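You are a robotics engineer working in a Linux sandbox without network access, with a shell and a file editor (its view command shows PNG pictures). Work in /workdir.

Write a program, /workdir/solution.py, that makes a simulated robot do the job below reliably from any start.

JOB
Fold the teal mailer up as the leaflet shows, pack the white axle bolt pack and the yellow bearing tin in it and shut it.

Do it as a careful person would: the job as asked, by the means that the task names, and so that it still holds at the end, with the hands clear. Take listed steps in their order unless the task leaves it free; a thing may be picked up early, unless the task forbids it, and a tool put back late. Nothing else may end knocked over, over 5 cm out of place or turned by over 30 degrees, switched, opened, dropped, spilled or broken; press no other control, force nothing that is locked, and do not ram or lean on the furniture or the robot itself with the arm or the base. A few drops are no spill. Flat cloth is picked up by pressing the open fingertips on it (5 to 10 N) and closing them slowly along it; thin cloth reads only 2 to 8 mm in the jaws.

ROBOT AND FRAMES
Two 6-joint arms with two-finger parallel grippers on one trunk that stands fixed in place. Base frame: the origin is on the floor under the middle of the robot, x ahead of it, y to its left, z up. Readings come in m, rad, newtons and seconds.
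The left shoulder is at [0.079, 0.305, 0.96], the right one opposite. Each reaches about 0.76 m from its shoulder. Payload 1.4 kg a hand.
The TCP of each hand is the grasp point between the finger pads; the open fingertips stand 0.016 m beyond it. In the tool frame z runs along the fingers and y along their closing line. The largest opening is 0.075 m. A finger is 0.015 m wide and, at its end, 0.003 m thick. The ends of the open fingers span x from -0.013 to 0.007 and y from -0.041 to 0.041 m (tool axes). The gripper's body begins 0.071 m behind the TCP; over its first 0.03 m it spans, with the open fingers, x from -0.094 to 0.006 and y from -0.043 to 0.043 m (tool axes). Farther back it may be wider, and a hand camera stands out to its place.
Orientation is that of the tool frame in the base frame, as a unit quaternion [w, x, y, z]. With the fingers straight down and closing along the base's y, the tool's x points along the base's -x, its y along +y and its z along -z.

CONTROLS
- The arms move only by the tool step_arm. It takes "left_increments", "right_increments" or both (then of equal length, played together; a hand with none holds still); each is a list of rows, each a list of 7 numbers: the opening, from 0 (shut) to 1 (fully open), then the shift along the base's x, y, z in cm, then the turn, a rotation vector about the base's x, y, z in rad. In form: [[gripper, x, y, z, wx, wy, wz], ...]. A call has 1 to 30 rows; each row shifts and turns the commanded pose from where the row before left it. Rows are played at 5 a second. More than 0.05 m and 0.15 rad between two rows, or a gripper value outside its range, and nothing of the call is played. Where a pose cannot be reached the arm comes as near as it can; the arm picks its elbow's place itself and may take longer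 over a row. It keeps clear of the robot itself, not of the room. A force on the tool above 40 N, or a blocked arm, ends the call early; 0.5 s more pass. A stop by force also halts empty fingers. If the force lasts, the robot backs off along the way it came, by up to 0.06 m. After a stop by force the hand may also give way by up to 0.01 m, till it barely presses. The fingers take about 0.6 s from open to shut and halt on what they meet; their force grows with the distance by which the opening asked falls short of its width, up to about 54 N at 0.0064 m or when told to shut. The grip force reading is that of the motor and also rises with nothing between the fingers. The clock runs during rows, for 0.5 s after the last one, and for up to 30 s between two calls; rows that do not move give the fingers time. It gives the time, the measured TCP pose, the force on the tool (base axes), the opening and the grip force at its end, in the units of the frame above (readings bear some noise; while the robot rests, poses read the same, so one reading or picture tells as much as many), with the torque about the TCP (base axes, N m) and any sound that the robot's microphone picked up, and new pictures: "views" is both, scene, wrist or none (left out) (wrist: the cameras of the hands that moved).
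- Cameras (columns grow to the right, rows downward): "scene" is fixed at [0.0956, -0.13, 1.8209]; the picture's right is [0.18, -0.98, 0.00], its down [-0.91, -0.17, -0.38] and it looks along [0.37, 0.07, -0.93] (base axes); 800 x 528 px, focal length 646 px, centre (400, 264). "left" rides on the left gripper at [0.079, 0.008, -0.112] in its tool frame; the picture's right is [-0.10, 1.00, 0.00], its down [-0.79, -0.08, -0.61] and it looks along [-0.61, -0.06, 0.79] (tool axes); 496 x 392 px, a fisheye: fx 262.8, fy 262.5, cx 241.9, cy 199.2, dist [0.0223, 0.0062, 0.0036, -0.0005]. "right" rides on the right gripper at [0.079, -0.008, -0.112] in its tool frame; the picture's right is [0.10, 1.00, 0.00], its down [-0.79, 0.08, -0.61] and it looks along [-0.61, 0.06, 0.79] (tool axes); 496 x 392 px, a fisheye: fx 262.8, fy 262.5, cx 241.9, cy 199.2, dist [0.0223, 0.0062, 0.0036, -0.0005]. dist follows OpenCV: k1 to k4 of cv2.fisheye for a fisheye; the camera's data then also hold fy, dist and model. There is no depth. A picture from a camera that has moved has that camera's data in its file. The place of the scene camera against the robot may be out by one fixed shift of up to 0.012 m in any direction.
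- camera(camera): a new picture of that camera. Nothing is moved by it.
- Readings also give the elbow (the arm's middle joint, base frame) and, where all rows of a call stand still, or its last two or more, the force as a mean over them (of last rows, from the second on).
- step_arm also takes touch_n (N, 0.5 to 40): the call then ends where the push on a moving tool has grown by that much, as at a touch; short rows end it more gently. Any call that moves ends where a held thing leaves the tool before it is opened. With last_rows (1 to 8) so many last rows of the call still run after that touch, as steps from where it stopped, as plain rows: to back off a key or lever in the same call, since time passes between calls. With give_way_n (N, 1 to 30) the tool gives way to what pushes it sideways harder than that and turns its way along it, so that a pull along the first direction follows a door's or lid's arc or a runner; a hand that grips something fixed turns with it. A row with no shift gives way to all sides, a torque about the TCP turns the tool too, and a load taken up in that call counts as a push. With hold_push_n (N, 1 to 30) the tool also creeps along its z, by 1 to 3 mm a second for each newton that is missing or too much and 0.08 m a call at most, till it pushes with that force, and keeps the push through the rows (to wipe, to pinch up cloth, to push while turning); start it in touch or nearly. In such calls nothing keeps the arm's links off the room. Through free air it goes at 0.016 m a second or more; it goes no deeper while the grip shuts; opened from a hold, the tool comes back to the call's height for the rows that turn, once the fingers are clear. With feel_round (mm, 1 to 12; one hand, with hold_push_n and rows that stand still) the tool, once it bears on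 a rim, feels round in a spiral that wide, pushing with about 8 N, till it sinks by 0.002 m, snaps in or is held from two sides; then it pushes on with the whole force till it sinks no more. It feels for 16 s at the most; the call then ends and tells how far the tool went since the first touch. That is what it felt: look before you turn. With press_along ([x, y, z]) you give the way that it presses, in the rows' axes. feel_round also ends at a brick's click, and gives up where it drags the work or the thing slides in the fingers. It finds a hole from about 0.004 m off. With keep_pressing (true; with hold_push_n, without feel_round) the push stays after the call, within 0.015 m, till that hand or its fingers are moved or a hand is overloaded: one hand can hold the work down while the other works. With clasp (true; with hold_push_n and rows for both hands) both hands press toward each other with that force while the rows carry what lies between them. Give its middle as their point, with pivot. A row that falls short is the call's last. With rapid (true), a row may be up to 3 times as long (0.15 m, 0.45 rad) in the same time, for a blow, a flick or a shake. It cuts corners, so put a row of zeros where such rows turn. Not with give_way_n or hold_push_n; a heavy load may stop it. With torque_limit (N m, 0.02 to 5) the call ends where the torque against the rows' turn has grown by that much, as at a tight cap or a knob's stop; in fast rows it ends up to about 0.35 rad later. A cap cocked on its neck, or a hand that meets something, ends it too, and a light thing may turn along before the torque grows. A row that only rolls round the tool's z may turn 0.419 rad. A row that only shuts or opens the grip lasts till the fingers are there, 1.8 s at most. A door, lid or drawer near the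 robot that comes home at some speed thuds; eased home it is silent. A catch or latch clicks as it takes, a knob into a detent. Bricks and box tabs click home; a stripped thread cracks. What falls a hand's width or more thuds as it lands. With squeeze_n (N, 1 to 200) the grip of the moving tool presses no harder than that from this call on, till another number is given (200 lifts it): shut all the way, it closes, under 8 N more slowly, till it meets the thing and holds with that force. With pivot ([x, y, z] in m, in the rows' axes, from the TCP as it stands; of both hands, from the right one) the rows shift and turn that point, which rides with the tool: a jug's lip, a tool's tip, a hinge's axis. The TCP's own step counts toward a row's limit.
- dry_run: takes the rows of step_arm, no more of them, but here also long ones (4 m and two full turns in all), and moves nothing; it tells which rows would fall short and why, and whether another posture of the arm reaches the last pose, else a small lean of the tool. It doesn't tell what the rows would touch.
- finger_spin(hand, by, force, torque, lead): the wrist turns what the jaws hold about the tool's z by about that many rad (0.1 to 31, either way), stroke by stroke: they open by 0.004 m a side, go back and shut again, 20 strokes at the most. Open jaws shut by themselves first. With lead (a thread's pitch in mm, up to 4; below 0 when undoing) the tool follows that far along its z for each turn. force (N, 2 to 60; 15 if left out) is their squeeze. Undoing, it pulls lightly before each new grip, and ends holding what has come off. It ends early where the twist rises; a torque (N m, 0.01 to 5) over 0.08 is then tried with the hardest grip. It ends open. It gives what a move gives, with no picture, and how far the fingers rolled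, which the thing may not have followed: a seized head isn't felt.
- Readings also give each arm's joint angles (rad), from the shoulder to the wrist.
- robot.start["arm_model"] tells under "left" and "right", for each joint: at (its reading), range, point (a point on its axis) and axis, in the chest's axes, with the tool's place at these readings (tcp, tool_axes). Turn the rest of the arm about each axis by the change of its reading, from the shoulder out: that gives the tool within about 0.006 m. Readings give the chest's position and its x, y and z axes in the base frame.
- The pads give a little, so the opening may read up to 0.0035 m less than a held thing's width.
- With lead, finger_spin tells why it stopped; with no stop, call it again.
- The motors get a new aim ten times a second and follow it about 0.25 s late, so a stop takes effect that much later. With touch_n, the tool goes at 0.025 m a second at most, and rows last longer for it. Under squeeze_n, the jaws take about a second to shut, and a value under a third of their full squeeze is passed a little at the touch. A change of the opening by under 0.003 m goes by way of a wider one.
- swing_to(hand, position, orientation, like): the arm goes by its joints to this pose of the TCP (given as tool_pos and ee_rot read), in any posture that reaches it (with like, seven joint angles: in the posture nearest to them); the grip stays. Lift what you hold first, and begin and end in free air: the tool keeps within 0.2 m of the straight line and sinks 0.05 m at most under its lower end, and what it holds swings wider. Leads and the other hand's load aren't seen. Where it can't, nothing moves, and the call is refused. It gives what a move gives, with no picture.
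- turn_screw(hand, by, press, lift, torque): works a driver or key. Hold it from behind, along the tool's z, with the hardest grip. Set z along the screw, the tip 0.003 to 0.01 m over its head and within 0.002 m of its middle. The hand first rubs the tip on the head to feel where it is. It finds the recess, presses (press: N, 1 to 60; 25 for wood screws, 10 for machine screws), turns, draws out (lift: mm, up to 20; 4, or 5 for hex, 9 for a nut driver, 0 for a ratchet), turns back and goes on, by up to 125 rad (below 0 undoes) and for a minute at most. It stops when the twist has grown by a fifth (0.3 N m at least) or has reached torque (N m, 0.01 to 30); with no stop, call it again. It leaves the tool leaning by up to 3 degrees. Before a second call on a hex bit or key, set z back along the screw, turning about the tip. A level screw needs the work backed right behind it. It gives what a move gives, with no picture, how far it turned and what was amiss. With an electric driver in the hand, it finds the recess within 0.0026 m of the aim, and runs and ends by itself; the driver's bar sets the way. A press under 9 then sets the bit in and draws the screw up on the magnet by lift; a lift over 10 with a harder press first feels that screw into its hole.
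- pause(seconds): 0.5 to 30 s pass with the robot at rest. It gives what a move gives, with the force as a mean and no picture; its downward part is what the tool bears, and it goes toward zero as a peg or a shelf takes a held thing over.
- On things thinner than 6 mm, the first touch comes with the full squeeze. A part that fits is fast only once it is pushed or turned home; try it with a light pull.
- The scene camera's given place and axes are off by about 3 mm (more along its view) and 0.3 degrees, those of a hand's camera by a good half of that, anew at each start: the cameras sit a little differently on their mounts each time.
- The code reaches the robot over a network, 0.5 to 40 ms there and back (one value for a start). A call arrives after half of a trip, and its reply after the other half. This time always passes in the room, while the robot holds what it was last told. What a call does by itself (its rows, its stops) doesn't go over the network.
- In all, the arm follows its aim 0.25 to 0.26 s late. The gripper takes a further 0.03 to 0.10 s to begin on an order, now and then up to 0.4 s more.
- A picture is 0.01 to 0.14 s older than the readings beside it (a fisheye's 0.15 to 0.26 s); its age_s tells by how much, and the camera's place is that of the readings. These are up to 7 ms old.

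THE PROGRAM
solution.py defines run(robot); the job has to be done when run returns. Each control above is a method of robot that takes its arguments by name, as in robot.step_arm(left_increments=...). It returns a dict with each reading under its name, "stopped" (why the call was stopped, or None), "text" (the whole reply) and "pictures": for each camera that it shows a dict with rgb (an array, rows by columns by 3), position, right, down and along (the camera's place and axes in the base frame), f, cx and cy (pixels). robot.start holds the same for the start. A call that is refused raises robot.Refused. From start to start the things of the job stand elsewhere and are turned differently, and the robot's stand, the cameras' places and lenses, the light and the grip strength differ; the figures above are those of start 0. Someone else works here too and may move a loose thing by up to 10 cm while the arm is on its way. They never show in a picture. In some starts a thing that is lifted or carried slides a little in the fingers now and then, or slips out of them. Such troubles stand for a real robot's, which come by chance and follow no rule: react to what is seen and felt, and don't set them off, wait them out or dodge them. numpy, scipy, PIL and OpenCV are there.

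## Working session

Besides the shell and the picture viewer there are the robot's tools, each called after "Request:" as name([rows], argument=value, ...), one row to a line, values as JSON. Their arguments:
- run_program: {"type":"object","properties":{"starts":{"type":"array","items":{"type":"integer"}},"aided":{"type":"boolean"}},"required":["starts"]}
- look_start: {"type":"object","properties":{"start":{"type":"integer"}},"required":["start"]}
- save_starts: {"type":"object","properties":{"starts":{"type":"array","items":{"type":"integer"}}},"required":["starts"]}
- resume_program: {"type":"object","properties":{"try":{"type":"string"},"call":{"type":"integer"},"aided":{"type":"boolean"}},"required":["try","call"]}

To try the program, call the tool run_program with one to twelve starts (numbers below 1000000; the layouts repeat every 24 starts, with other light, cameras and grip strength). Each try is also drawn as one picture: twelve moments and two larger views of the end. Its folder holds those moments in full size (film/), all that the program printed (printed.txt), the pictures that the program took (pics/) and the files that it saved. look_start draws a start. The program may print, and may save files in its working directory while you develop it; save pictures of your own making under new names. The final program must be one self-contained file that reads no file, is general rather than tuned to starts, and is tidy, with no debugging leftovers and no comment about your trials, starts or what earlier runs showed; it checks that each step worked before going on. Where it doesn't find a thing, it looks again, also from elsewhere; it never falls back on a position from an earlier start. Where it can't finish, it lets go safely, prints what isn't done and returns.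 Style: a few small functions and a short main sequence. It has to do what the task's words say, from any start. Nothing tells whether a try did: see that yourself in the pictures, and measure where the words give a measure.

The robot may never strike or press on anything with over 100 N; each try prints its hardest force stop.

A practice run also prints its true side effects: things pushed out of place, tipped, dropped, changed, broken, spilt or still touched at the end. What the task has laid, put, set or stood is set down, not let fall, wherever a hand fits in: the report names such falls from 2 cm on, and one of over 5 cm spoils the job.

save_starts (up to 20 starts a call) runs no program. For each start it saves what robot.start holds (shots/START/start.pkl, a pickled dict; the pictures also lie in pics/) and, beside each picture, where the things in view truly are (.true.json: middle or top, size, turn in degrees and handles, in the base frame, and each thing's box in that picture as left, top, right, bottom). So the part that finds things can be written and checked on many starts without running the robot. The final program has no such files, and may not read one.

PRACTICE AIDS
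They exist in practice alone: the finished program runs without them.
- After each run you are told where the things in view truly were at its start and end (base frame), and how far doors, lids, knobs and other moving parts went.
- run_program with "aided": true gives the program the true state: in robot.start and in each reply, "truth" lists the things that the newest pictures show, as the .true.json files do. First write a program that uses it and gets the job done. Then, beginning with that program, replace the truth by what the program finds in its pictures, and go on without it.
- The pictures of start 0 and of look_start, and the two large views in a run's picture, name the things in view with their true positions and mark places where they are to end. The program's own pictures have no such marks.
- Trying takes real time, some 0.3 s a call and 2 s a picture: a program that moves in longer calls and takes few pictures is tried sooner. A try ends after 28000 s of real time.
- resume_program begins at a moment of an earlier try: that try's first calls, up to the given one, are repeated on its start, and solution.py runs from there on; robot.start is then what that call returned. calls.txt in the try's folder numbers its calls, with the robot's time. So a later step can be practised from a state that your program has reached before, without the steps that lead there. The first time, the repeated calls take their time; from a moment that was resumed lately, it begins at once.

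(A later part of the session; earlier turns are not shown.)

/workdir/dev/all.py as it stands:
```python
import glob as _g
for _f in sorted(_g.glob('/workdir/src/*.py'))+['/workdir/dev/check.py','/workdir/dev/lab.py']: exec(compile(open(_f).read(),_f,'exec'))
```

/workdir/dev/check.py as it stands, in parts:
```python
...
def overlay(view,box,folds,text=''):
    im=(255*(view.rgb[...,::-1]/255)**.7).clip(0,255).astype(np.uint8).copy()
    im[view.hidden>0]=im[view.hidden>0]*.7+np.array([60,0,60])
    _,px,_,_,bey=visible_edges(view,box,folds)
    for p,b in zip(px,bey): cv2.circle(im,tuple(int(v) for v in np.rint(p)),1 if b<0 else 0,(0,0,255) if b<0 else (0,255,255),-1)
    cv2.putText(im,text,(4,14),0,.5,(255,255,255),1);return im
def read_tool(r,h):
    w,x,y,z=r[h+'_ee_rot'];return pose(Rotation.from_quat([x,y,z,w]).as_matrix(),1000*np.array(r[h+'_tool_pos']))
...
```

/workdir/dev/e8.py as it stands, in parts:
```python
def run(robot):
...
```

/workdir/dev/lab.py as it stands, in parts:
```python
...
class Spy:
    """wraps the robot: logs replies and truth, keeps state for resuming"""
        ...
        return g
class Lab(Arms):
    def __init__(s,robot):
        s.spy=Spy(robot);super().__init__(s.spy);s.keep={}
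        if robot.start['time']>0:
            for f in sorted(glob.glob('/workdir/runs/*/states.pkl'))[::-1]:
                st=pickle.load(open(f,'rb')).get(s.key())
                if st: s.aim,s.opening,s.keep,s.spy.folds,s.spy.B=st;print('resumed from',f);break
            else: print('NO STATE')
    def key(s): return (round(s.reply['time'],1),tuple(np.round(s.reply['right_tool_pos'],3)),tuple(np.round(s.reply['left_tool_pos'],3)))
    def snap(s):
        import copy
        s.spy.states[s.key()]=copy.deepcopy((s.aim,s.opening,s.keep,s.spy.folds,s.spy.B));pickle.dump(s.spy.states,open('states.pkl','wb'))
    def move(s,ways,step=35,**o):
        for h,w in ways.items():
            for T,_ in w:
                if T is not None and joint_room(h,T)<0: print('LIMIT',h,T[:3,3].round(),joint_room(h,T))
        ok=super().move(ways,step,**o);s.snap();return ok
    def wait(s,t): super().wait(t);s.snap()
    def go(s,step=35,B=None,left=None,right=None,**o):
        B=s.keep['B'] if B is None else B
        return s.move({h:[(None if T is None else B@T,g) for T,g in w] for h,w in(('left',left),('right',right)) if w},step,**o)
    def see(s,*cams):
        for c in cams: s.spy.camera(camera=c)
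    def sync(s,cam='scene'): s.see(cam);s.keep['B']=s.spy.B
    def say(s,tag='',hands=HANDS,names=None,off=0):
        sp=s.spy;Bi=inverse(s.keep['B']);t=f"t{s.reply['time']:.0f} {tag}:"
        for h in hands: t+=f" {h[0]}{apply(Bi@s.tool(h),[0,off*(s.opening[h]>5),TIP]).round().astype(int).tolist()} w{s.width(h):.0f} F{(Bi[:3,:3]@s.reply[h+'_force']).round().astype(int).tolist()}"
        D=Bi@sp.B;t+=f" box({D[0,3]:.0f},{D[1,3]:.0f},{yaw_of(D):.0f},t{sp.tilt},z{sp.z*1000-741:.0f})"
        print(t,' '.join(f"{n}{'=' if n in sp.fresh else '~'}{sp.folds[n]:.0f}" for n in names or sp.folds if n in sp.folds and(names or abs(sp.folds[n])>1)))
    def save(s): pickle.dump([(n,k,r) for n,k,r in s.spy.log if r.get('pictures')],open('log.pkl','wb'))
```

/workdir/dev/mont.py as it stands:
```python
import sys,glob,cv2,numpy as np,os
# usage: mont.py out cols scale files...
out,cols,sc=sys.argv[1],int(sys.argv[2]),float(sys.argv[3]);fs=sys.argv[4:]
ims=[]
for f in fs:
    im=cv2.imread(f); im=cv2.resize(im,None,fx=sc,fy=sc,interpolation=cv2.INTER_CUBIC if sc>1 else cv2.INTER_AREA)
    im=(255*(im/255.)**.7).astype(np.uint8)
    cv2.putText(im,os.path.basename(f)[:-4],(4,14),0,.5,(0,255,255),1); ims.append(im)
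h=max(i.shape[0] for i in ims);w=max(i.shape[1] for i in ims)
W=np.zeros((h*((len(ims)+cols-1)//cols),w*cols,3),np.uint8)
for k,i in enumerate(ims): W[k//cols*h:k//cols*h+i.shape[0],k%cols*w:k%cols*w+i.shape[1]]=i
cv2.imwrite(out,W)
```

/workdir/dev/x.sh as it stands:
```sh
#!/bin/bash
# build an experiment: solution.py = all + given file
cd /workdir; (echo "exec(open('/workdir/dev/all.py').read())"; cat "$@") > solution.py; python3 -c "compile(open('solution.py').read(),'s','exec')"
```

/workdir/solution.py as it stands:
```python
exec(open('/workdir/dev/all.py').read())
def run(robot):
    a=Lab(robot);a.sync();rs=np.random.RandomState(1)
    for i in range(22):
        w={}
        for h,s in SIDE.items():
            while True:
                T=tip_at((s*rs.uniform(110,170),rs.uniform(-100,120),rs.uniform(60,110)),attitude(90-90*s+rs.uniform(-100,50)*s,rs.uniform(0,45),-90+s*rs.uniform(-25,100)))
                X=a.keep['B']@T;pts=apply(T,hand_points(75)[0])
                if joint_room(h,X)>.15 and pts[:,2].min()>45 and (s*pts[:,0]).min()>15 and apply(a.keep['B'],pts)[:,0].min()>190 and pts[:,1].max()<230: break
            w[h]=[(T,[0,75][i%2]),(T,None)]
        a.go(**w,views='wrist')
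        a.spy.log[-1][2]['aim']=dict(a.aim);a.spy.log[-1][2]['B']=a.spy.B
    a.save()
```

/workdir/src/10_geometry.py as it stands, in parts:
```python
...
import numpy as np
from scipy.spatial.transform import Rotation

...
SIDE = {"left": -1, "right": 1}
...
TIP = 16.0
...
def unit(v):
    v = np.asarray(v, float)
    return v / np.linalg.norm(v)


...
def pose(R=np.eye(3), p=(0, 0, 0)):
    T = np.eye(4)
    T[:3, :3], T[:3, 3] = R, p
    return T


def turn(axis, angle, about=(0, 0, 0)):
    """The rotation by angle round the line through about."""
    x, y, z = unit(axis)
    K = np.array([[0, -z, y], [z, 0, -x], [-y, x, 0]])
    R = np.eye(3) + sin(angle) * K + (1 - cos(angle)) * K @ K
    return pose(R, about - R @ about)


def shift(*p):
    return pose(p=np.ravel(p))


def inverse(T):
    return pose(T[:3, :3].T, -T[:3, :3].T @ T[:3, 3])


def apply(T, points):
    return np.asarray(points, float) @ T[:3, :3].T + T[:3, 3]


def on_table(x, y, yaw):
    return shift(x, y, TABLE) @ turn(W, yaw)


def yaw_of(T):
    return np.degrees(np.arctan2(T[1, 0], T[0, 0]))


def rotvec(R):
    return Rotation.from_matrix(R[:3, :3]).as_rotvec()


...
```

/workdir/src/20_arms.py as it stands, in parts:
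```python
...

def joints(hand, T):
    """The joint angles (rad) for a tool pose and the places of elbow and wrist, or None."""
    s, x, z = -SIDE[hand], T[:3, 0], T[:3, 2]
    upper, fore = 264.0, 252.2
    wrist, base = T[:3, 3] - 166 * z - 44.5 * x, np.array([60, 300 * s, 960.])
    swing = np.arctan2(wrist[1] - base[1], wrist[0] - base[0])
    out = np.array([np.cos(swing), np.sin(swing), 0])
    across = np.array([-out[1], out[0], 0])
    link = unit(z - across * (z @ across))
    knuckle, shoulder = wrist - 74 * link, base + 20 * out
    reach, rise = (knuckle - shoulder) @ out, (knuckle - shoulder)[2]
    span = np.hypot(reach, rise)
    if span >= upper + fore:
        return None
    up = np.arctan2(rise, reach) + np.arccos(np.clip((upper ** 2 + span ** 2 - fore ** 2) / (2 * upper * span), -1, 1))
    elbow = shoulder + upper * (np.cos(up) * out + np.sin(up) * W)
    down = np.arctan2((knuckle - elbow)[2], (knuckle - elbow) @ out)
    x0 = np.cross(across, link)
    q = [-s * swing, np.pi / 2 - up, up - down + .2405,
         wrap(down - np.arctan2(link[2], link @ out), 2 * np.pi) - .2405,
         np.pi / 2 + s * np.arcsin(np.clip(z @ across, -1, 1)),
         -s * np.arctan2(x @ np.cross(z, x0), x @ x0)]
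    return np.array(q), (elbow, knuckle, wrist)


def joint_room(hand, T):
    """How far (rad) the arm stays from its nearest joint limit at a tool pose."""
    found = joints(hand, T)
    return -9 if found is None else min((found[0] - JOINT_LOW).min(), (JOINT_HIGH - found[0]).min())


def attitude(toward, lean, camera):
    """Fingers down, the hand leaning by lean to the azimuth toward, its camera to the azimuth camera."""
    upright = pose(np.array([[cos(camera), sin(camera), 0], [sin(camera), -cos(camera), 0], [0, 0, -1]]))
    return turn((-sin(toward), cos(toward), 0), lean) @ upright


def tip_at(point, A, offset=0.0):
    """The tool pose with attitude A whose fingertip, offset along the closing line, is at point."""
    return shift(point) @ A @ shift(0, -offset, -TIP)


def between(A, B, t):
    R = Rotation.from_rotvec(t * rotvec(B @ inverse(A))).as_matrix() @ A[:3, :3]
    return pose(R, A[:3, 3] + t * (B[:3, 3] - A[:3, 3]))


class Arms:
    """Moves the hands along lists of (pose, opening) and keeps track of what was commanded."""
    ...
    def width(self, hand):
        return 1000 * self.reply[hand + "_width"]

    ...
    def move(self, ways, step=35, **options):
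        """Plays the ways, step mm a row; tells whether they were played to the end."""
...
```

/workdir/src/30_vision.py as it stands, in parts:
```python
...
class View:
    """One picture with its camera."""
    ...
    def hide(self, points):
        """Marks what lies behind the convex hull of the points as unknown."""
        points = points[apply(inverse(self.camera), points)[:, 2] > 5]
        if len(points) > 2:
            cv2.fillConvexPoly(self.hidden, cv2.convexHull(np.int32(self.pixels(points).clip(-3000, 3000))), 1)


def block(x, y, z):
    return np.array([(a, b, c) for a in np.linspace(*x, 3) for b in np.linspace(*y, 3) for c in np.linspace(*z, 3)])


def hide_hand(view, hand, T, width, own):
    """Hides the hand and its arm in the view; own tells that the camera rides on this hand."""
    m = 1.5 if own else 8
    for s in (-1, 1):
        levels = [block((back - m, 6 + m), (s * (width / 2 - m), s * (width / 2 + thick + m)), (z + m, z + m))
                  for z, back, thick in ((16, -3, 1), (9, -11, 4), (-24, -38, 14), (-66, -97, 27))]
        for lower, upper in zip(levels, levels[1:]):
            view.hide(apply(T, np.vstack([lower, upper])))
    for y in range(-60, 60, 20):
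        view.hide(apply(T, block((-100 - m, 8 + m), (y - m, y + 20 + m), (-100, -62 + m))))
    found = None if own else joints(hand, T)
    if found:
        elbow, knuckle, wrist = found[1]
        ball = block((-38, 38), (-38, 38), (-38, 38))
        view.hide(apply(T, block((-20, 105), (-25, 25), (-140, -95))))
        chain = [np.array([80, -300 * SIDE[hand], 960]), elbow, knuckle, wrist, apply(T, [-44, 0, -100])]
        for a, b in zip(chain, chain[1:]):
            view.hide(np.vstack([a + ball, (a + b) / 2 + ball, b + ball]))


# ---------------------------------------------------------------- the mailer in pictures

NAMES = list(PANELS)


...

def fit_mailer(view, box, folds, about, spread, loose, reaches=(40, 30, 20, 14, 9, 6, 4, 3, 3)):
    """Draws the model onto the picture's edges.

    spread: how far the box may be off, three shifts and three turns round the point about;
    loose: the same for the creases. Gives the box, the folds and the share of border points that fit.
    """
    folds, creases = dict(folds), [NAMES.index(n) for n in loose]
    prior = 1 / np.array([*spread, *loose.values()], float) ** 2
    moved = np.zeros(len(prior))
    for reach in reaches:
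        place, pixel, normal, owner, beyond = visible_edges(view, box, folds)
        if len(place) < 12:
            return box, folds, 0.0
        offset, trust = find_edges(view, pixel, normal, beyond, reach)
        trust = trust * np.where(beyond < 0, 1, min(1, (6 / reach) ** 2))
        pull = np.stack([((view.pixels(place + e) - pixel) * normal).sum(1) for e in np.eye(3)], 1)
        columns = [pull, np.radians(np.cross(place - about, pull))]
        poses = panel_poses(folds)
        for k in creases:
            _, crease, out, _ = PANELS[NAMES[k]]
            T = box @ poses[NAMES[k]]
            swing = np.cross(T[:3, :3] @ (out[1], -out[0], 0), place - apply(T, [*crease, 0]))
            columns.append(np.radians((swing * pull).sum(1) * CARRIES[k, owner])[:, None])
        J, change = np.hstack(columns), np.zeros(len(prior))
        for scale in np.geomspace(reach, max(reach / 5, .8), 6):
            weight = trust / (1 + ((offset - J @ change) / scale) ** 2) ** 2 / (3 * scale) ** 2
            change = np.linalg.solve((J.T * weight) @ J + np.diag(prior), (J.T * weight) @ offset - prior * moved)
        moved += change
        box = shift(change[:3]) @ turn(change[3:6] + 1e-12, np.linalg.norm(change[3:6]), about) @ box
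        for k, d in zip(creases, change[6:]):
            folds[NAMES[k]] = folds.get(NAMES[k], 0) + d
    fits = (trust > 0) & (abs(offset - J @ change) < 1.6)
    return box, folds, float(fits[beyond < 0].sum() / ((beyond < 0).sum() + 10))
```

```bash
cd /workdir && python3 - <<'E'
import re
s=open('src/30_vision.py').read()
s=s.replace('''def fit_mailer(view, box, folds, about, spread, loose, reaches=(40, 30, 20, 14, 9, 6, 4, 3, 3)):
    """Draws the model onto the picture's edges.

    spread: how far the box may be off, three shifts and three turns round the point about;
    loose: the same for the creases. Gives the box, the folds and the share of border points that fit.
    """
    folds, creases = dict(folds), [NAMES.index(n) for n in loose]
    prior = 1 / np.array([*spread, *loose.values()], float) ** 2
    moved = np.zeros(len(prior))
''','''def fit_mailer(view, box, folds, spread, loose, reaches=(30, 20, 14, 9, 6, 4, 3, 3)):
    """Draws the model onto the picture's edges.

    spread is the covariance of the box's shift and turn, loose tells how far each crease may be off.
    Gives the box, the folds, the share of outline points that fit, and what the picture tells of the box.
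    """
    folds, creases, about = dict(folds), [NAMES.index(n) for n in loose], box[:3, 3]
    prior = block_diag(np.linalg.inv(spread), np.diag([d ** -2. for d in loose.values()]))[:6 + len(loose)]
    moved = np.zeros(len(prior))
''')
s=s.replace("            return box, folds, 0.0\n","            return box, folds, 0.0, np.zeros((6, 6))\n")
s=s.replace('''            change = np.linalg.solve((J.T * weight) @ J + np.diag(prior), (J.T * weight) @ offset - prior * moved)
        moved += change
        box = shift(change[:3]) @ turn(change[3:6] + 1e-12, np.linalg.norm(change[3:6]), about) @ box
''','''            known = (J.T * weight) @ J + prior
            change = np.linalg.solve(known, (J.T * weight) @ offset - prior @ moved)
        moved += change
        box = nudged(box, change[:6])
''').replace("np.cross(place - about, pull)","np.cross(place - box[:3, 3], pull)").replace("folds, creases, about = dict(folds), [NAMES.index(n) for n in loose], box[:3, 3]","folds, creases = dict(folds), [NAMES.index(n) for n in loose]")
s=s.replace('''    return box, folds, float(fits[beyond < 0].sum() / ((beyond < 0).sum() + 10))''','''    share = fits[beyond < 0].sum() / ((beyond < 0).sum() + 10)
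    return box, folds, share, np.linalg.inv(np.linalg.inv(known)[:6, :6]) - prior[:6, :6]''')
s=s.replace("np.diag([d ** -2. for d in loose.values()]))[:6 + len(loose)]","*[d ** -2. for d in loose.values()])")
s=s.replace("    for y in range(-60, 60, 20):\n        view.hide(apply(T, block((-100 - m, 8 + m), (y - m, y + 20 + m), (-100, -62 + m))))","    for y in range(-45, 45, 15):\n        view.hide(apply(T, block((-100 - m, 6 + m), (y - m, y + 15 + m), (-100, -66 + m))))")
open('src/30_vision.py','w').write(s)
s=open('src/10_geometry.py').read()
s=s.replace("from scipy.spatial.transform","from scipy.linalg import block_diag\nfrom scipy.spatial.transform")
s=s.replace('''

# ---------------------------------------------------------------- the mailer
''','''

def nudged(T, twist):
    """T shifted by twist[:3] and turned in place by the rotation vector twist[3:]."""
    return pose(Rotation.from_rotvec(twist[3:], degrees=True).as_matrix() @ T[:3, :3], T[:3, 3] + twist[:3])


def difference(A, B):
    """The twist that takes B to A."""
    return np.r_[A[:3, 3] - B[:3, 3], np.degrees(rotvec(A @ inverse(B)))]


# ---------------------------------------------------------------- the mailer
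''')
open('src/10_geometry.py','w').write(s)
s=open('src/20_arms.py').read()
s=s.replace('''def attitude(''','''def joint_axes(hand, T):
    """Each joint's axis as (direction, point), from the shoulder to the wrist."""
    found = joints(hand, T)
    if found is None:
        return [(W, T[:3, 3])] * 6
    elbow, knuckle, wrist = found[1]
    base = np.array([60, -300 * SIDE[hand], 960.])
    across = unit(np.cross(W, wrist - base))
    return [(W, base), (across, base), (across, elbow), (across, knuckle),
            (unit(np.cross(across, wrist - knuckle)), wrist), (T[:3, 2], wrist)]


def attitude(''')
open('src/20_arms.py','w').write(s)
E
cat > src/40_cell.py <<'E'


# ---------------------------------------------------------------- what is known of hands and mailer

# One Kalman filter holds each arm's errors (joint zeros, foot, camera seat) and the mailer's x, y and yaw.
ARM_SPREAD = [.6, .6, .8, 3.5, 2.5, 4.5, 12, 12, 8, 2, 2, 2]
PART = {"left": slice(0, 12), "right": slice(12, 24)}
PICTURE_NOISE = np.diag([1, 1, 1, .3, .3, .3]) ** 2


class Cell:
    """The robot and the mailer: moves in true poses and learns from every hand picture."""

    def __init__(self, arms):
        self.arms, self.folds = arms, {}
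        self.state = np.zeros(27)
        self.spread = np.diag(np.array(2 * ARM_SPREAD + [20, 20, 3], float) ** 2)
        for hand in HANDS:
            T = tip_at((400, -200 * SIDE[hand], 850), attitude(0, 0, 180))
            self.learn(self.effect(hand, T, T[:3, 3])[:3], np.zeros(3), np.eye(3) / 5 ** 2)

    @property
    def box(self):
        return on_table(*self.state[24:])

    def effect(self, hand, T, about):
        """How the arm's errors shift and turn the hand's camera round a point."""
        H = np.zeros((6, 27))
        turns = [np.r_[np.radians(np.cross(axis, about - point)), axis] for axis, point in joint_axes(hand, T)]
        H[:, PART[hand]] = np.c_[np.transpose(turns), np.eye(6, 3), np.r_[T[:3, :3], np.zeros((3, 3))]]
        return H

    def learn(self, H, miss, known):
        gain = self.spread @ H.T @ np.linalg.solve(known @ H @ self.spread @ H.T + np.eye(len(H)), known)
        self.state = self.state + gain @ miss
        self.spread = self.spread - gain @ H @ self.spread

    def truly(self, hand, T):
        """Where the tool is when it reads T."""
        errors = self.state[PART[hand]]
        for (axis, point), angle in list(zip(joint_axes(hand, T), errors))[::-1]:
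            T = turn(axis, angle, point) @ T
        return shift(errors[6:9]) @ T

    def reading_for(self, hand, wanted):
        T = wanted
        for _ in range(3):
            T = nudged(T, difference(wanted, self.truly(hand, T)))
        return T

    def tool(self, hand):
        return self.truly(hand, self.arms.tool(hand))

    def go(self, step=35, frame=None, **more):
        """Moves the hands (left=, right=) along lists of (true pose in the box frame, opening)."""
        frame = self.box if frame is None else frame
        ways = {h: [(None if T is None else self.reading_for(h, frame @ T), opening) for T, opening in more.pop(h)]
                for h in HANDS if h in more}
        return self.arms.move(ways, step, **more)

    def view(self, camera):
        view = View(self.arms.robot.camera(camera=camera)["pictures"][camera])
        if camera in HANDS:
            read = self.arms.tool(camera)
            view.camera = self.tool(camera) @ shift(self.state[PART[camera]][9:]) @ inverse(read) @ view.camera
        for hand in HANDS:
            hide_hand(view, hand, self.tool(hand), self.arms.width(hand), hand == camera)
        return view

    def disturbed(self, distance, angle):
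        self.spread[24:, 24:] += np.diag([distance, distance, angle]) ** 2

    def look(self, hand, loose={}):
        """Fits the mailer in the hand's picture; gives the share of its outline that fits."""
        view, box = self.view(hand), self.box
        H = -self.effect(hand, self.arms.tool(hand), box[:3, 3])
        H[(0, 1, 5), (24, 25, 26)] = 1
        expected = H @ self.spread @ H.T + PICTURE_NOISE
        seen, folds, share, known = fit_mailer(view, box, self.folds, expected, loose)
        self.note(view, seen, folds, share)
        if share > .5:
            whole = difference(seen, box)
            miss = whole + np.linalg.solve(known + 1e-6 * np.eye(6), np.linalg.solve(expected, whole))
            self.learn(H, miss, np.linalg.solve(known @ PICTURE_NOISE + np.eye(6), known))
            self.folds = folds
        return share

    def note(self, view, seen, folds, share):
        pass
E
cat > dev/t.py <<'E'
exec(open('/workdir/dev/all.py').read())
np.set_printoptions(suppress=True,linewidth=200,precision=1)
class Fake:
    def camera(s,camera): return s.r
for run in('019_start4','019_start17'):
    L=pickle.load(open(f'runs/{run}/log.pkl','rb'))[1:]
    f=Fake();f.start=L[0][2];a=Arms(f);c=Cell(a);B=L[0][2]['B'];c.state[24:]=B[0,3]+9,B[1,3]-8,yaw_of(B)+1
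    def note(view,seen,folds,share): 
        T=c.tool(h);print(f'{h[0]} {share:.2f}',(apply(c.box@inverse(seen)@T,[0,0,TIP])-apply(T,[0,0,TIP])),difference(seen,c.box)[3:],end='   ')
    c.note=note
    for i,(n,k,r) in enumerate(L[:14]):
        f.r=a.reply=r
        for h in HANDS: c.look(h)
        print(c.state[24:]-[B[0,3],B[1,3],yaw_of(B)])
    print(c.state[:24].reshape(2,12),np.sqrt(np.diag(c.spread)))
E
python3 dev/t.py
```

```text
l 0.93 [ 5.3 -0.6 -0.6] [-1.9 -0.9  1.1]   r 0.93 [ 4.4 -1.3  4.5] [-2.3  3.4  0.6]   [ 3.4 -4.1  1.4]
l 0.93 [ 1.1 -1.   0.1] [-0.1  0.2 -0. ]   r 0.93 [ 1.4 -2.1 -0.3] [0.2 0.3 0.3]   [ 2.  -3.4  0.3]
l 0.92 [ 1.5  0.2 -0.5] [ 0.1 -0.2 -0. ]   r 0.94 [-1.9  0.4 -0.7] [ 0.1  0.1 -0.4]   [ 2.7 -3.6  0.4]
l 0.94 [1.  0.8 0.7] [-0.2  0.1  0.1]   r 0.93 [ 0.1 -0.7  0. ] [-0.  -0.1  0. ]   [ 2.5 -3.7  0.5]
l 0.92 [ 0.7 -0.1  0.1] [ 0.   0.1 -0.1]   r 0.95 [0.3 0.6 0.4] [-0.1  0.3 -0.3]   [ 2.4 -3.8  0.5]
l 0.86 [-1.4 -0.8 -1.5] [-0.1 -0.2  0.1]   r 0.95 [-0.6 -1.4 -0.3] [0.  0.1 0.3]   [ 2.5 -3.4  0.6]
l 0.90 [-0.9 -1.1  0.4] [-0.1  0.1  0.1]   r 0.94 [ 0.  -0.7  0. ] [-0.   0.   0.3]   [ 2.7 -3.3  0.6]
l 0.95 [ 0.2 -0.1 -0.3] [ 0.1 -0.1 -0.1]   r 0.91 [-0.2 -0.6 -0.4] [ 0.  -0.1  0.2]   [ 2.7 -3.3  0.6]
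l 0.93 [-0.5 -1.3  0.1] [0.1 0.1 0.1]   r 0.95 [ 0.2 -0.  -0. ] [ 0.2  0.2 -0.2]   [ 2.7 -3.2  0.6]
l 0.93 [ 0.8  0.6 -0.5] [-0.   0.1 -0.1]   r 0.86 [-1.3 -1.  -1.1] [ 0.  -0.1  0.3]   [ 2.8 -3.1  0.6]
l 0.91 [ 0.7 -1.2 -1.1] [0.  0.3 0.1]   r 0.91 [-1.3  0.7 -0.3] [ 0.1  0.1 -0.1]   [ 2.9 -3.1  0.6]
l 0.92 [ 0.3  0.6 -0.1] [ 0.  -0.1 -0.1]   r 0.91 [-0.4  0.4 -0.7] [ 0.1  0.1 -0.1]   [ 2.8 -3.1  0.6]
l 0.89 [-0.3 -1.   0.5] [0.1 0.2 0.1]   r 0.91 [-0.6  1.4  0.6] [ 0.2 -0.2 -0.1]   [ 2.8 -3.   0.6]
l 0.91 [-0.1 -1.5  1. ] [ 0.  -0.   0.2]   r 0.93 [-0.  -0.9  0.6] [-0.   0.1  0.2]   [ 2.8 -3.   0.6]
[[ -0.2  -0.1   0.5   1.2  -1.5   1.6   7.4  -5.8   0.7   0.1   1.   -1. ]
 [  0.3  -0.1  -0.   -4.5  -0.2   2.2 -14.2  -7.7   1.9   2.7  -0.6   0.1]] [0.4 0.3 0.4 0.4 0.1 0.2 3.9 3.9 2.4 0.5 0.6 1.  0.4 0.2 0.3 0.3 0.1 0.2 3.8 3.9 2.1 0.6 0.5 1.  3.2 3.3 0.4]
l 0.89 [10.2 -4.9 -0.9] [-0.5  0.4 -5.9]   r 0.93 [-9.1  0.2  1.6] [-0.3 -1.8  7.5]   [ 1.5 -2.   1. ]
l 0.91 [ 1.4 -1.5  0.1] [-0.1  0.3 -0.1]   r 0.87 [1.8 0.7 0.1] [0.  0.2 0. ]   [ 0.7 -1.8  0.5]
l 0.92 [ 0.   0.9 -1.1] [ 0.2 -0.1 -0.2]   r 0.89 [-0.   1.2  0.9] [-0.1  0.  -0.3]   [ 0.4 -2.4  0.3]
l 0.93 [2.6 3.3 0.1] [-0.3 -0.   0. ]   r 0.93 [0.3 0.5 1.4] [-0.2  0.1 -0. ]   [-0.2 -3.1  0.7]
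l 0.95 [ 0.8  0.4 -0.4] [ 0.1  0.1 -0.2]   r 0.89 [1.  0.2 0.9] [ 0.   0.1 -0.3]   [-0.5 -3.2  0.6]
l 0.94 [-0.1 -0.3  0.2] [-0.4 -0.   0.1]   r 0.95 [-0.7 -0.9 -0.3] [-0.1 -0.2  0.2]   [-0.4 -3.   0.6]
l 0.92 [-1.4 -0.2 -0.5] [-0.1 -0.1 -0. ]   r 0.94 [ 0.3 -0.3 -0.7] [ 0.  -0.1  0.2]   [-0.3 -3.   0.5]
l 0.89 [-0.3 -0.4 -0.4] [ 0.1 -0.1 -0.1]   r 0.93 [1.1 0.3 1.4] [-0.  -0.1 -0.1]   [-0.3 -2.8  0.5]
l 0.91 [-0.8 -1.8  1.1] [ 0.1 -0.   0.1]   r 0.93 [-0.9  1.  -0.9] [ 0.3 -0.1 -0.3]   [-0.2 -3.3  0.6]
l 0.93 [-0.1 -0.1  0.5] [0.  0.1 0. ]   r 0.93 [ 2.1 -0.8 -0.1] [ 0.2  0.2 -0.1]   [-0.6 -3.3  0.5]
l 0.94 [ 0.5  0.7 -0. ] [-0.   0.2 -0.3]   r 0.88 [-0.5 -1.4 -0.8] [-0.  -0.   0.3]   [-0.6 -3.2  0.6]
l 0.85 [-0.8 -1.1 -0.4] [ 0.1 -0.1  0.2]   r 0.92 [-0.7  0.5  0.2] [ 0.  -0.1  0.1]   [-0.5 -3.2  0.6]
l 0.85 [ 0.2 -0.5 -0.1] [0.  0.1 0.1]   r 0.94 [-1.   1.5  0.8] [ 0.1 -0.2 -0.2]   [-0.6 -3.   0.5]
l 0.92 [ 0.1 -1.3  1.1] [0.1 0.  0.3]   r 0.94 [-1.   1.1  0.3] [ 0.   0.  -0.2]   [-0.6 -3.2  0.5]
[[-0.4  0.1 -0.1 -0.4 -1.3 -5.7 -2.5  0.5 -0.4 -1.7  2.   0. ]
 [ 0.3  0.3 -0.3 -0.5  0.3  7.2 -2.2 -6.5  1.4  0.4  0.9 -0.9]] [0.4 0.3 0.4 0.4 0.1 0.2 3.9 3.9 2.4 0.5 0.5 1.1 0.4 0.2 0.3 0.3 0.1 0.2 3.8 3.9 1.9 0.6 0.6 1.  3.3 3.3 0.4]
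```

```bash
cd /workdir && cat > dev/t.py <<'E'
exec(open('/workdir/dev/all.py').read())
np.set_printoptions(suppress=True,linewidth=200,precision=2)
for run in('016_start4','018_start4'):
    S=pickle.load(open(f'runs/{run}/states.pkl','rb'))
    for n,k,r in pickle.load(open(f'runs/{run}/log.pkl','rb')):
        if n!='step_arm': continue
        st=[v for kk,v in S.items() if kk[0]==round(r['time'],1)][0]
        for h in HANDS:
            T=read_tool(r,h);A=st[0][h];F=np.array(r[h+'_force']);M=np.array(r[h+'_moment'])
            if np.linalg.norm(F)<8 or (h=='left' and r['time']>7): continue
            ax=joint_axes(h,T);J=np.array([np.r_[np.cross(a,T[:3,3]-p)/1000,a] for a,p in ax]).T
            d=difference(T,A);dq=np.linalg.solve(J,np.r_[d[:3]/1000,np.radians(d[3:])])
            print(run[:3],h[0],'tau',J.T@np.r_[F,M],'dq deg',np.degrees(dq),'k',(J.T@np.r_[F,M]/dq).round())
E
python3 dev/t.py
```

```text
016 l tau [ 1.45 -5.31 -0.86  1.34  0.6  -0.21] dq deg [ 0.93 -4.09 -1.2   5.16  2.4  -0.7 ] k [90. 74. 41. 15. 14. 17.]
016 r tau [ 3.03 -3.53  1.21  2.03 -0.86  0.5 ] dq deg [ 2.62 -2.31  0.18  6.51 -4.62  1.88] k [ 66.  88. 377.  18.  11.  15.]
018 r tau [ 0.15 -5.18 -1.14  1.63  0.02  0.12] dq deg [ 0.01 -3.87 -1.31  5.02 -0.08  0.33] k [854.  77.  50.  19. -15.  21.]
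018 r tau [ 0.91 -5.19 -1.43  1.23 -0.03  0.12] dq deg [ 0.62 -3.39 -1.64  6.44 -0.85  0.88] k [85. 88. 50. 11.  2.  8.]
018 r tau [ 1.11 -4.6   0.01  2.13  0.02  0.38] dq deg [ 1.   -3.17 -1.67  6.18  0.04  1.14] k [64. 83. -0. 20. 25. 19.]
018 r tau [-0.18 -4.43 -0.82  1.52  0.37  0.1 ] dq deg [ 0.44 -3.04 -1.64  3.41  1.81  0.63] k [-24.  83.  29.  26.  12.  10.]
018 r tau [-0.01 -3.28 -0.53  1.34  0.11  0.22] dq deg [ 0.21 -2.79 -1.63  3.01  0.98  0.74] k [-2. 67. 19. 26.  7. 17.]
018 r tau [-0.01 -3.26 -0.48  1.52 -0.06  0.27] dq deg [ 0.29 -2.92 -1.1   2.48  0.43  1.02] k [-2. 64. 25. 35. -8. 15.]
018 r tau [ 0.04 -3.12 -0.62  1.41 -0.18  0.27] dq deg [-0.03 -3.88  0.89  0.67 -0.82  1.25] k [-75.  46. -40. 120.  13.  12.]
```

```bash
cd /workdir && python3 - <<'E'
s=open('src/20_arms.py').read()
s=s.replace('''def attitude(''','''def straining(hand, T, force, point):
    """What to command so that the soft arm stands at T and exerts force (N) at point."""
    twist = np.zeros(6)
    for (axis, origin), stiffness in zip(joint_axes(hand, T), JOINT_STIFFNESS):
        angle = np.cross(point - origin, force) @ axis / 1000 / stiffness
        twist += angle * np.r_[np.cross(axis, T[:3, 3] - origin), np.degrees(axis)]
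    return nudged(T, twist)


def attitude(''')
s=s.replace("\n\n\ndef joints(","\nJOINT_STIFFNESS = (80, 80, 70, 13, 12, 12)\n\n\ndef joints(")
s=s.replace('''def between(''','''class Stop(NamedTuple):
    """A waypoint: the tool's pose, the opening, and the force (N) to exert at a point of the tool."""
    pose: np.ndarray
    opening: float = 0
    force: tuple = (0, 0, 0)
    point: tuple = (0, 0, TIP)

    def moved(self, T):
        return self._replace(pose=T @ self.pose, force=T[:3, :3] @ self.force)


def at(point, A, opening=0, finger=0, force=(0, 0, 0)):
    """The waypoint with a fingertip at point: finger is 1 or -1 along the closing line, or 0 for the middle."""
    offset = finger * opening / 2
    return Stop(tip_at(point, A, offset), opening, force, (0, offset, TIP))


def between(''')
open('src/20_arms.py','w').write(s)
s=open('src/10_geometry.py').read()
s=s.replace("import re\n","import re\nfrom typing import NamedTuple\n")
open('src/10_geometry.py','w').write(s)
s=open('src/40_cell.py').read()
a=s.index("    def go(");b=s.index("    def view(")
s=s[:a]+'''    def command(self, hand, stop):
        T = self.reading_for(hand, stop.pose)
        return straining(hand, T, stop.force, apply(T, stop.point)), stop.opening

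    def go(self, ways, step=35, frame=None, **options):
        """Moves the hands along lists of waypoints, which are given in the box frame."""
        frame = self.box if frame is None else frame
        return self.arms.move({h: [self.command(h, stop.moved(frame)) for stop in way] for h, way in ways.items()},
                              step, **options)

    def grip(self, hand, opening, **options):
        self.arms.move({hand: [(None, opening)]}, **options)

'''+s[b:]
open('src/40_cell.py','w').write(s)
s=open('dev/lab.py').read()
s=s[:s.index('class Lab(')]+'''import copy
class LabArms(Arms):
    def move(s,ways,step=35,**o):
        for h,w in ways.items():
            for T,_ in w:
                if T is not None and joint_room(h,T)<0: print('LIMIT',h,T[:3,3].round(),round(joint_room(h,T),2))
        ok=super().move(ways,step,**o);s.lab.snap();return ok
    def wait(s,t): super().wait(t);s.lab.snap()
class Lab(Cell):
    def __init__(s,robot):
        s.spy=Spy(robot);a=LabArms(s.spy);a.lab=s;super().__init__(a);s.keep={};s.n=0;s.looks=[]
        if robot.start['time']>0:
            for f in sorted(glob.glob('/workdir/runs/*/states.pkl'))[::-1]:
                st=pickle.load(open(f,'rb')).get(s.key())
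                if st: a.aim,a.opening,s.keep,s.spy.folds,s.spy.B,s.state,s.spread,s.folds=st;print('resumed from',f);break
            else: print('NO STATE')
    def key(s): r=s.arms.reply;return (round(r['time'],1),tuple(np.round(r['right_tool_pos'],3)),tuple(np.round(r['left_tool_pos'],3)))
    def snap(s):
        s.spy.states[s.key()]=copy.deepcopy((s.arms.aim,s.arms.opening,s.keep,s.spy.folds,s.spy.B,s.state,s.spread,s.folds));pickle.dump(s.spy.states,open('states.pkl','wb'))
    def cheat(s):
        s.spy.camera(camera='scene');B=s.spy.B;s.state[24:]=B[0,3],B[1,3],yaw_of(B)
    def note(s,view,seen,folds,share):
        s.n+=1;cv2.imwrite(f'fit{s.n:03d}.jpg',overlay(view,seen,folds,f'{s.n} {share:.2f}'));s._last=(seen,folds)
    def look(s,hand,loose={},**k):
        b0=s.box;pre=copy.deepcopy((s.state,s.spread,s.folds,{q:v for q,v in s.arms.reply.items() if q!='pictures'}))
        q=super().look(hand,loose,**k);D=inverse(b0)@s.box;sp=s.spy
        s.looks.append((hand,loose,pre,sp.log[-1][2],dict(sp.folds),sp.B));pickle.dump(s.looks[-1],open(f'look{s.n:03d}.pkl','wb'))
        print(f'  look{s.n} {hand[0]} {q:.2f} moved({D[0,3]:.0f},{D[1,3]:.0f},{yaw_of(D):.1f})',' '.join(f"{n}:{s._last[1].get(n,0):.0f}({sp.folds.get(n,0):.0f}{'' if n in sp.fresh else '?'})" for n in loose));return q
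    def say(s,tag='',hands=HANDS,names=None,finger=0,cam=None):
        if cam: s.spy.camera(camera=cam)
        sp=s.spy;Bi=inverse(s.box);r=s.arms.reply;t=f"#{len(sp.log)} t{r['time']:.0f} {tag}:"
        for h in hands: t+=f" {h[0]}{apply(Bi@s.tool(h),[0,finger*s.arms.width(h)/2,TIP]).round().astype(int).tolist()} w{s.arms.width(h):.0f} F{(Bi[:3,:3]@r[h+'_force']).round().astype(int).tolist()}"
        if sp.B is not None: D=Bi@sp.B;t+=f" box({D[0,3]:.0f},{D[1,3]:.0f},{yaw_of(D):.0f}"+(f",t{sp.tilt},z{sp.z*1000-741:.0f})" if sp.tilt else ')')
        print(t,' '.join(f"{n}{'=' if n in sp.fresh else '~'}{sp.folds[n]:.0f}" for n in names or sp.folds if n in sp.folds and(names or abs(sp.folds[n])>1.5)))
'''
open('dev/lab.py','w').write(s)
E
cat > dev/e9.py <<'E'
def run(robot):
    c=Lab(robot);c.cheat()
    for tw,le,cam in((0,25,-80),(-70,20,-10),(-30,5,-50)):
        c.go({h:[at((s*140,-20,90),attitude(tw if s>0 else 180-tw,le,cam if s>0 else 180-cam),75)] for h,s in SIDE.items()})
        c.look('left');c.look('right')
    A=attitude(-90,2.3,0)
    c.go({'left':[at((-250,20,200),attitude(0,0,-90))],'right':[at((45,-49.5,60),A,75,-1),at((45,-49.5,12),A,75,-1)]})
    c.look('right');c.say('above',['right'],finger=-1)
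    P=lambda off,N=20,g=75,v=-49.5,w=75: Stop(tip_at((45,v,3),A,-w/2),g,(0,0,-N),(0,off,TIP))
    c.go({'right':[P(-10,0),P(-10)]},step=8);c.say('pressed',['right'],['front'],-1,'right');print(c.arms.reply['right_moment'])
    c.go({'right':[P(-10,g=0,w=71)]*3+[P(-33,g=0,w=71)]},step=3,squeeze_n=9);c.say('shut',['right'],['front'],-1,'right');print(c.arms.reply['right_moment'],c.arms.reply['right_gripper_force'])
    w=c.arms.width('right')
    for ph in(5,10,20,30,40):
        T=turn(U,-ph,np.array([45,-49.5,3]))@tip_at((45,-49.5,3),A,-w/2)
        c.go({'right':[Stop(T,0,(0,0,-20),(0,-w/2-8,TIP))]},step=6);c.say(f'ph{ph}',['right'],['front'],-1,'right');print(c.arms.reply['right_moment'],c.arms.reply['right_gripper_force'])
E
dev/x.sh dev/e9.py
```

```text
(no output)
```

Request:
run_program(starts=[4], aided=true)

```text
start 4: the program ran to its end; ended at 23 s after 26 calls; force stops 0; side effects: mailer is still touched; picture: runs/020_start4/film.png
truly, at the start (base frame, m): teal mailer middle [0.408, -0.007, 0.741], turned -87.0 degrees; white axle bolt pack middle [0.44, -0.298, 0.751], turned -17.0 degrees; teal mailer inside top [0.412, -0.006, 0.743], turned -87.0 degrees; yellow bearing tin middle [0.468, 0.393, 0.75], turned 156.0 degrees; teal mailer right front ear middle [0.325, -0.133, 0.741], turned to -0.0 degrees (shut 90.0, open 0.0); teal mailer left inner wall middle [0.398, 0.186, 0.741], turned to 0.0 degrees (shut 90.0, open 0.0); teal mailer front wall middle [0.318, -0.011, 0.741], turned to 0.0 degrees (shut 90.0, open 0.0); teal mailer left wall top middle [0.4, 0.154, 0.741], turned to 0.0 degrees (shut 90.0, open 0.0); teal mailer left front ear middle [0.313, 0.111, 0.741], turned to -0.0 degrees (shut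 90.0, open 0.0); teal mailer left outer wall middle [0.402, 0.121, 0.741], turned to 0.0 degrees (shut 90.0, open 0.0); teal mailer right outer wall middle [0.415, -0.134, 0.741], turned to 0.0 degrees (shut 90.0, open 0.0); teal mailer right wall top middle [0.417, -0.167, 0.741], turned to 0.0 degrees (shut 90.0, open 0.0); teal mailer right inner wall middle [0.418, -0.199, 0.741], turned to 0.0 degrees (shut 90.0, open 0.0); teal mailer left back ear middle [0.492, 0.12, 0.741], turned to 0.0 degrees (shut 90.0, open 0.0); teal mailer right back ear middle [0.504, -0.124, 0.741], turned to 0.0 degrees (shut 90.0, open 0.0); teal mailer back wall middle [0.499, -0.002, 0.741], turned to -0.0 degrees (shut 90.0, open 0.0)
truly, at the end (base frame, m): teal mailer middle [0.403, -0.006, 0.741], turned -88.0 degrees; white axle bolt pack middle [0.44, -0.298, 0.751], turned -17.0 degrees; teal mailer inside top [0.407, -0.006, 0.743], turned -88.0 degrees; yellow bearing tin middle [0.468, 0.393, 0.75], turned 156.0 degrees; teal mailer front wall middle [0.313, -0.01, 0.744], turned to 4.7 degrees (shut 90.0, open 0.0); teal mailer right front ear middle [0.319, -0.132, 0.744], turned to 0.0 degrees (shut 90.0, open 0.0); teal mailer right outer wall middle [0.409, -0.134, 0.742], turned to 0.0 degrees (shut 90.0, open 0.0); teal mailer right wall top middle [0.41, -0.167, 0.742], turned to -0.0 degrees (shut 90.0, open 0.0); teal mailer back wall middle [0.494, -0.003, 0.742], turned to -0.0 degrees (shut 90.0, open 0.0); teal mailer right inner wall middle [0.412, -0.199, 0.742], turned to -0.0 degrees (shut 90.0, open 0.0); teal mailer right back ear middle [0.498, -0.125, 0.742], turned to 0.0 degrees (shut 90.0, open 0.0); teal mailer left front ear middle [0.309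, 0.112, 0.744], turned to -0.0 degrees (shut 90.0, open 0.0); teal mailer left outer wall middle [0.398, 0.121, 0.742], turned to 0.1 degrees (shut 90.0, open 0.0); teal mailer left wall top middle [0.396, 0.154, 0.742], turned to -0.0 degrees (shut 90.0, open 0.0); teal mailer left back ear middle [0.488, 0.12, 0.742], turned to 0.0 degrees (shut 90.0, open 0.0); teal mailer left inner wall middle [0.395, 0.187, 0.742], turned to -0.0 degrees (shut 90.0, open 0.0)
truly, parts that move: teal mailer right front ear turns from 90 (shut) to 0 (open) degrees: -0 at the start, -0 to -0 on the way, 0 at the end; teal mailer left inner wall turns from 90 (shut) to 0 (open) degrees: 0 at the start, 0 to 0 on the way, -0 at the end; teal mailer front wall turns from 90 (shut) to 0 (open) degrees: 0 at the start, 0 to 11.3 on the way, 4.7 at the end; teal mailer left wall top turns from 90 (shut) to 0 (open) degrees: 0 at the start, 0 to 0 on the way, -0 at the end; teal mailer left front ear turns from 90 (shut) to 0 (open) degrees: -0 at the start, -0 to -0 on the way, -0 at the end; teal mailer left outer wall turns from 90 (shut) to 0 (open) degrees: 0 at the start, 0 to 0.1 on the way, 0.1 at the end; teal mailer right outer wall turns from 90 (shut) to 0 (open) degrees: 0 at the start, 0 to 0.1 on the way, 0 at the end; teal mailer right wall top turns from 90 (shut) to 0 (open) degrees: 0 at the start, 0 to 0 on the way, -0 at the end
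  look1 l 0.91 moved(7,6,1.5) 
  look2 r 0.93 moved(-2,-2,-0.1) 
  look3 l 0.22 moved(0,0,0.0) 
  look4 r 0.92 moved(0,-0,-0.8) 
  look5 l 0.23 moved(0,0,-0.0) 
  look6 r 0.93 moved(0,-0,-0.1) 
  look7 r 0.65 moved(0,0,-0.2) 
#12 t9 above: r[44, -51, 15] w75 F[-1, 0, 1] box(-5,-4,-0) 
#14 t12 pressed: r[44, -52, 6] w75 F[2, -3, 24] box(-6,-4,-0) front=0
[0.32, -0.61, 0.0]
#16 t14 shut: r[45, -53, 6] w70 F[-1, -1, 24] box(-6,-4,-0) front=0
[0.19, -0.61, -0.04] 9.5
#18 t15 ph5: r[45, -53, 6] w70 F[0, -4, 24] box(-6,-4,-0) front=5
[0.26, -1.13, 0.06] 9.5
#20 t16 ph10: r[45, -53, 6] w70 F[1, -4, 23] box(-6,-4,-0) front=11
[0.28, -1.23, -0.01] 7.2
#22 t18 ph20: r[44, -52, 7] w60 F[-3, 2, 22] box(-6,-4,-0) front=5
[0.22, -0.68, 0.16] 0.0
#24 t21 ph30: r[42, -54, 8] w26 F[0, 2, 19] box(-6,-4,-0) front=5
[0.17, -0.38, 0.12] 0.1
LIMIT right [361. -52. 775.] -9
  |  right hand out of reach, approached as far as the arm can: row 6 (row 6: joint 4 at its end (1 is at the shoulder); short by 0.006 m and 0.017 rad)
#26 t22 ph40: r[41, -61, 9] w0 F[0, 1, 8] box(-6,-9,-1) front=5
[-0.03, -0.04, 0.01] 0.0
```

```bash
cd /workdir; python3 dev/mont.py /tmp/m.png 3 1 runs/020_start4/fit001.jpg runs/020_start4/fit003.jpg runs/020_start4/fit007.jpg
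```

```text
(no output)
```

View /tmp/m.png

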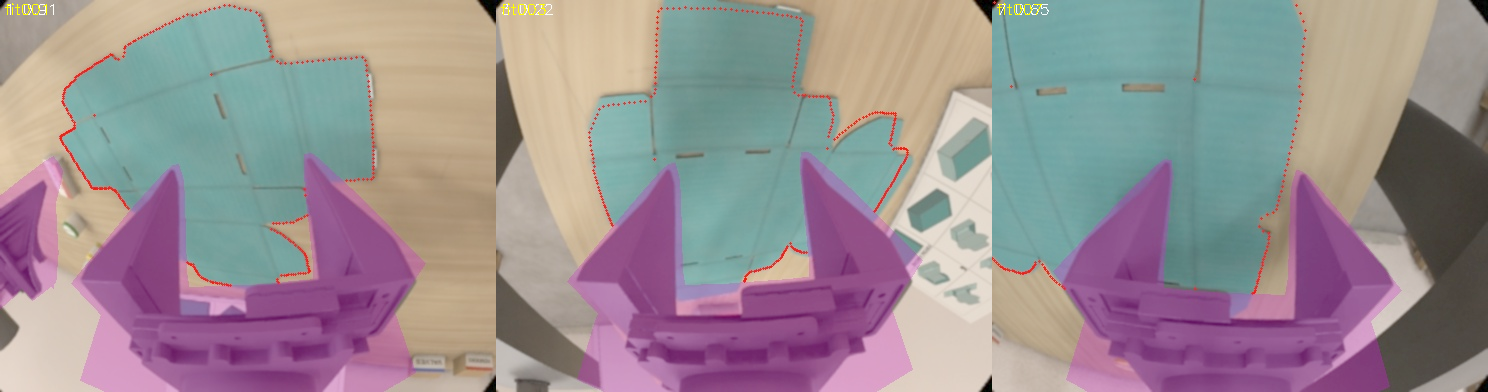

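```bash
cd /workdir && cat > dev/t.py <<'E'
exec(open('/workdir/dev/all.py').read())
np.set_printoptions(suppress=True,linewidth=200,precision=2)
for i in(1,2,3,4,5,7):
    h,loose,pre,r,tf,tB=pickle.load(open(f'runs/020_start4/look{i:03d}.pkl','rb'))
    v=View(r['pictures'][h]);m=v.teal>.06
    print(i,h,np.percentile(v.teal[m],[10,50,90]),np.percentile(v.teal[~m],[10,50,90]),np.median(v.rgb[m],0),r['pictures'][h]['age_s'],r['taken'] if 'taken' in r else '')
for s in range(24):
    P=pickle.load(open(f'shots/{s}/start.pkl','rb'))['pictures'];o=[]
    for c in P:
        v=View(P[c]);m=v.teal>.07
        if m.sum()>3000: o.append((c[0],round(float(np.median(v.teal[m])),2),int(np.median(v.rgb[m][:,1]))))
    print(o,end=' ')
E
python3 dev/t.py
```

```text
1 left [0.25 0.28 0.3 ] [-0.13 -0.1  -0.05] [ 57.   105.99  99.67] 0.224 
2 right [0.27 0.3  0.33] [-0.1  -0.06 -0.01] [50.54 99.25 96.53] 0.217 
3 left [0.22 0.27 0.29] [-0.12 -0.08 -0.04] [ 55.99 101.55  94.9 ] 0.224 
4 right [0.23 0.3  0.32] [-0.09 -0.05 -0.01] [ 52.62 103.39 100.49] 0.247 
5 left [0.23 0.27 0.3 ] [-0.13 -0.09 -0.04] [ 54.83 101.67  95.24] 0.218 
7 right [0.28 0.31 0.33] [-0.09 -0.05 -0.  ] [ 51.07 101.75  99.66] 0.233 
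[('s', 0.27, 101), ('r', 0.27, 106), ('l', 0.26, 109)] [('s', 0.27, 113), ('r', 0.33, 116), ('l', 0.3, 96)] [('s', 0.26, 108), ('r', 0.25, 119), ('l', 0.27, 94)] [('s', 0.29, 91), ('r', 0.29, 124), ('l', 0.3, 103)] [('s', 0.27, 104), ('r', 0.3, 113), ('l', 0.28, 105)] [('s', 0.28, 76), ('r', 0.29, 104), ('l', 0.28, 96)] [('s', 0.29, 113), ('r', 0.28, 119), ('l', 0.28, 120)] [('s', 0.27, 116), ('r', 0.27, 131), ('l', 0.28, 117)] [('s', 0.27, 88), ('r', 0.29, 101), ('l', 0.29, 109)] [('s', 0.28, 91), ('r', 0.29, 125), ('l', 0.27, 115)] [('s', 0.28, 119), ('r', 0.31, 124), ('l', 0.35, 125)] [('s', 0.27, 91), ('r', 0.29, 106), ('l', 0.26, 90)] [('s', 0.29, 92), ('r', 0.24, 117), ('l', 0.27, 124)] [('s', 0.29, 107), ('r', 0.27, 114), ('l', 0.28, 104)] [('s', 0.28, 104), ('r', 0.28, 114), ('l', 0.27, 120)] [('s', 0.28, 102), ('r', 0.28, 117), ('l', 0.28, 96)] [('s', 0.26, 132), ('r', 0.27, 120), ('l', 0.27, 128)] [('s', 0.29, 119), ('r', 0.29, 133), ('l', 0.29, 118)] [('s', 0.27, 118), ('r', 0.29, 142), ('l', 0.28, 138)] [('s', 0.29, 97), ('r', 0.29, 119), ('l', 0.32, 86)] [('s', 0.28, 90), ('r', 0.27, 136), ('l', 0.26, 114)] [('s', 0.29, 117), ('r', 0.3, 115), ('l', 0.26, 120)] [('s', 0.28, 120), ('r', 0.26, 119), ('l', 0.28, 102)] [('s', 0.29, 105), ('r', 0.29, 117), ('l', 0.25, 153)] 
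```

```bash
cd /workdir && cat > dev/t.py <<'E'
exec(open('/workdir/dev/all.py').read())
np.set_printoptions(suppress=True,linewidth=200,precision=1)
cal=[ -0.2,-0.1,0.5,1.2,-1.5,1.6,7.4,-5.8,0.7,0.1,1.,-1.,0.3,-0.1,-0.,-4.5,-0.2,2.2,-14.2,-7.7,1.9,2.7,-0.6,0.1,410.8,-10,-86.4]
class Fake:
    def camera(s,camera): return s.r
for i in(1,2,3,4,5,6,7):
    h,loose,pre,r,tf,tB=pickle.load(open(f'runs/020_start4/look{i:03d}.pkl','rb'))
    f=Fake();f.start=pre[3];f.r=r;c=Cell(Arms(f));c.state=np.array(cal)
    v=c.view(h);seen,_,q,_=fit_mailer(v,c.box,{},np.diag([10,10,10,4,4,4.])**2,{})
    T=c.tool(h);print(i,h,round(q,2),(apply(c.box@inverse(seen)@T,[0,0,TIP])-apply(T,[0,0,TIP])),difference(seen,c.box)[3:],(inverse(read_tool(pre[3],h))@View(r['pictures'][h]).camera)[:3,3])
E
python3 dev/t.py
```

```text
1 left 0.92 [-2.3  2.9  6.2] [-1.3  0.  -0.2] [  78.7    7.4 -111.6]
2 right 0.94 [-0.4  0.6  1.8] [ 0.2 -0.1 -0.1] [  78.4   -9.7 -111.1]
3 left 0.91 [-0.   1.3  0. ] [ 0.6 -1.6 -2. ] [  78.4    7.5 -111.7]
4 right 0.92 [ 0.3 -0.4  0.4] [-0.1 -0.3  0.4] [  79.3   -7.8 -111.5]
5 left 0.92 [ 1.  -1.6 -0.3] [-0.2  0.6  2.1] [  78.3    7.4 -111.9]
6 right 0.92 [ 0.7  0.6 -0.3] [ 0.  -0.1 -0.5] [  79.7   -9.  -111.6]
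7 right 0.87 [ 0.  -2.8  5.5] [-0.1 -0.3  0.3] [  80.    -7.8 -111.2]
```

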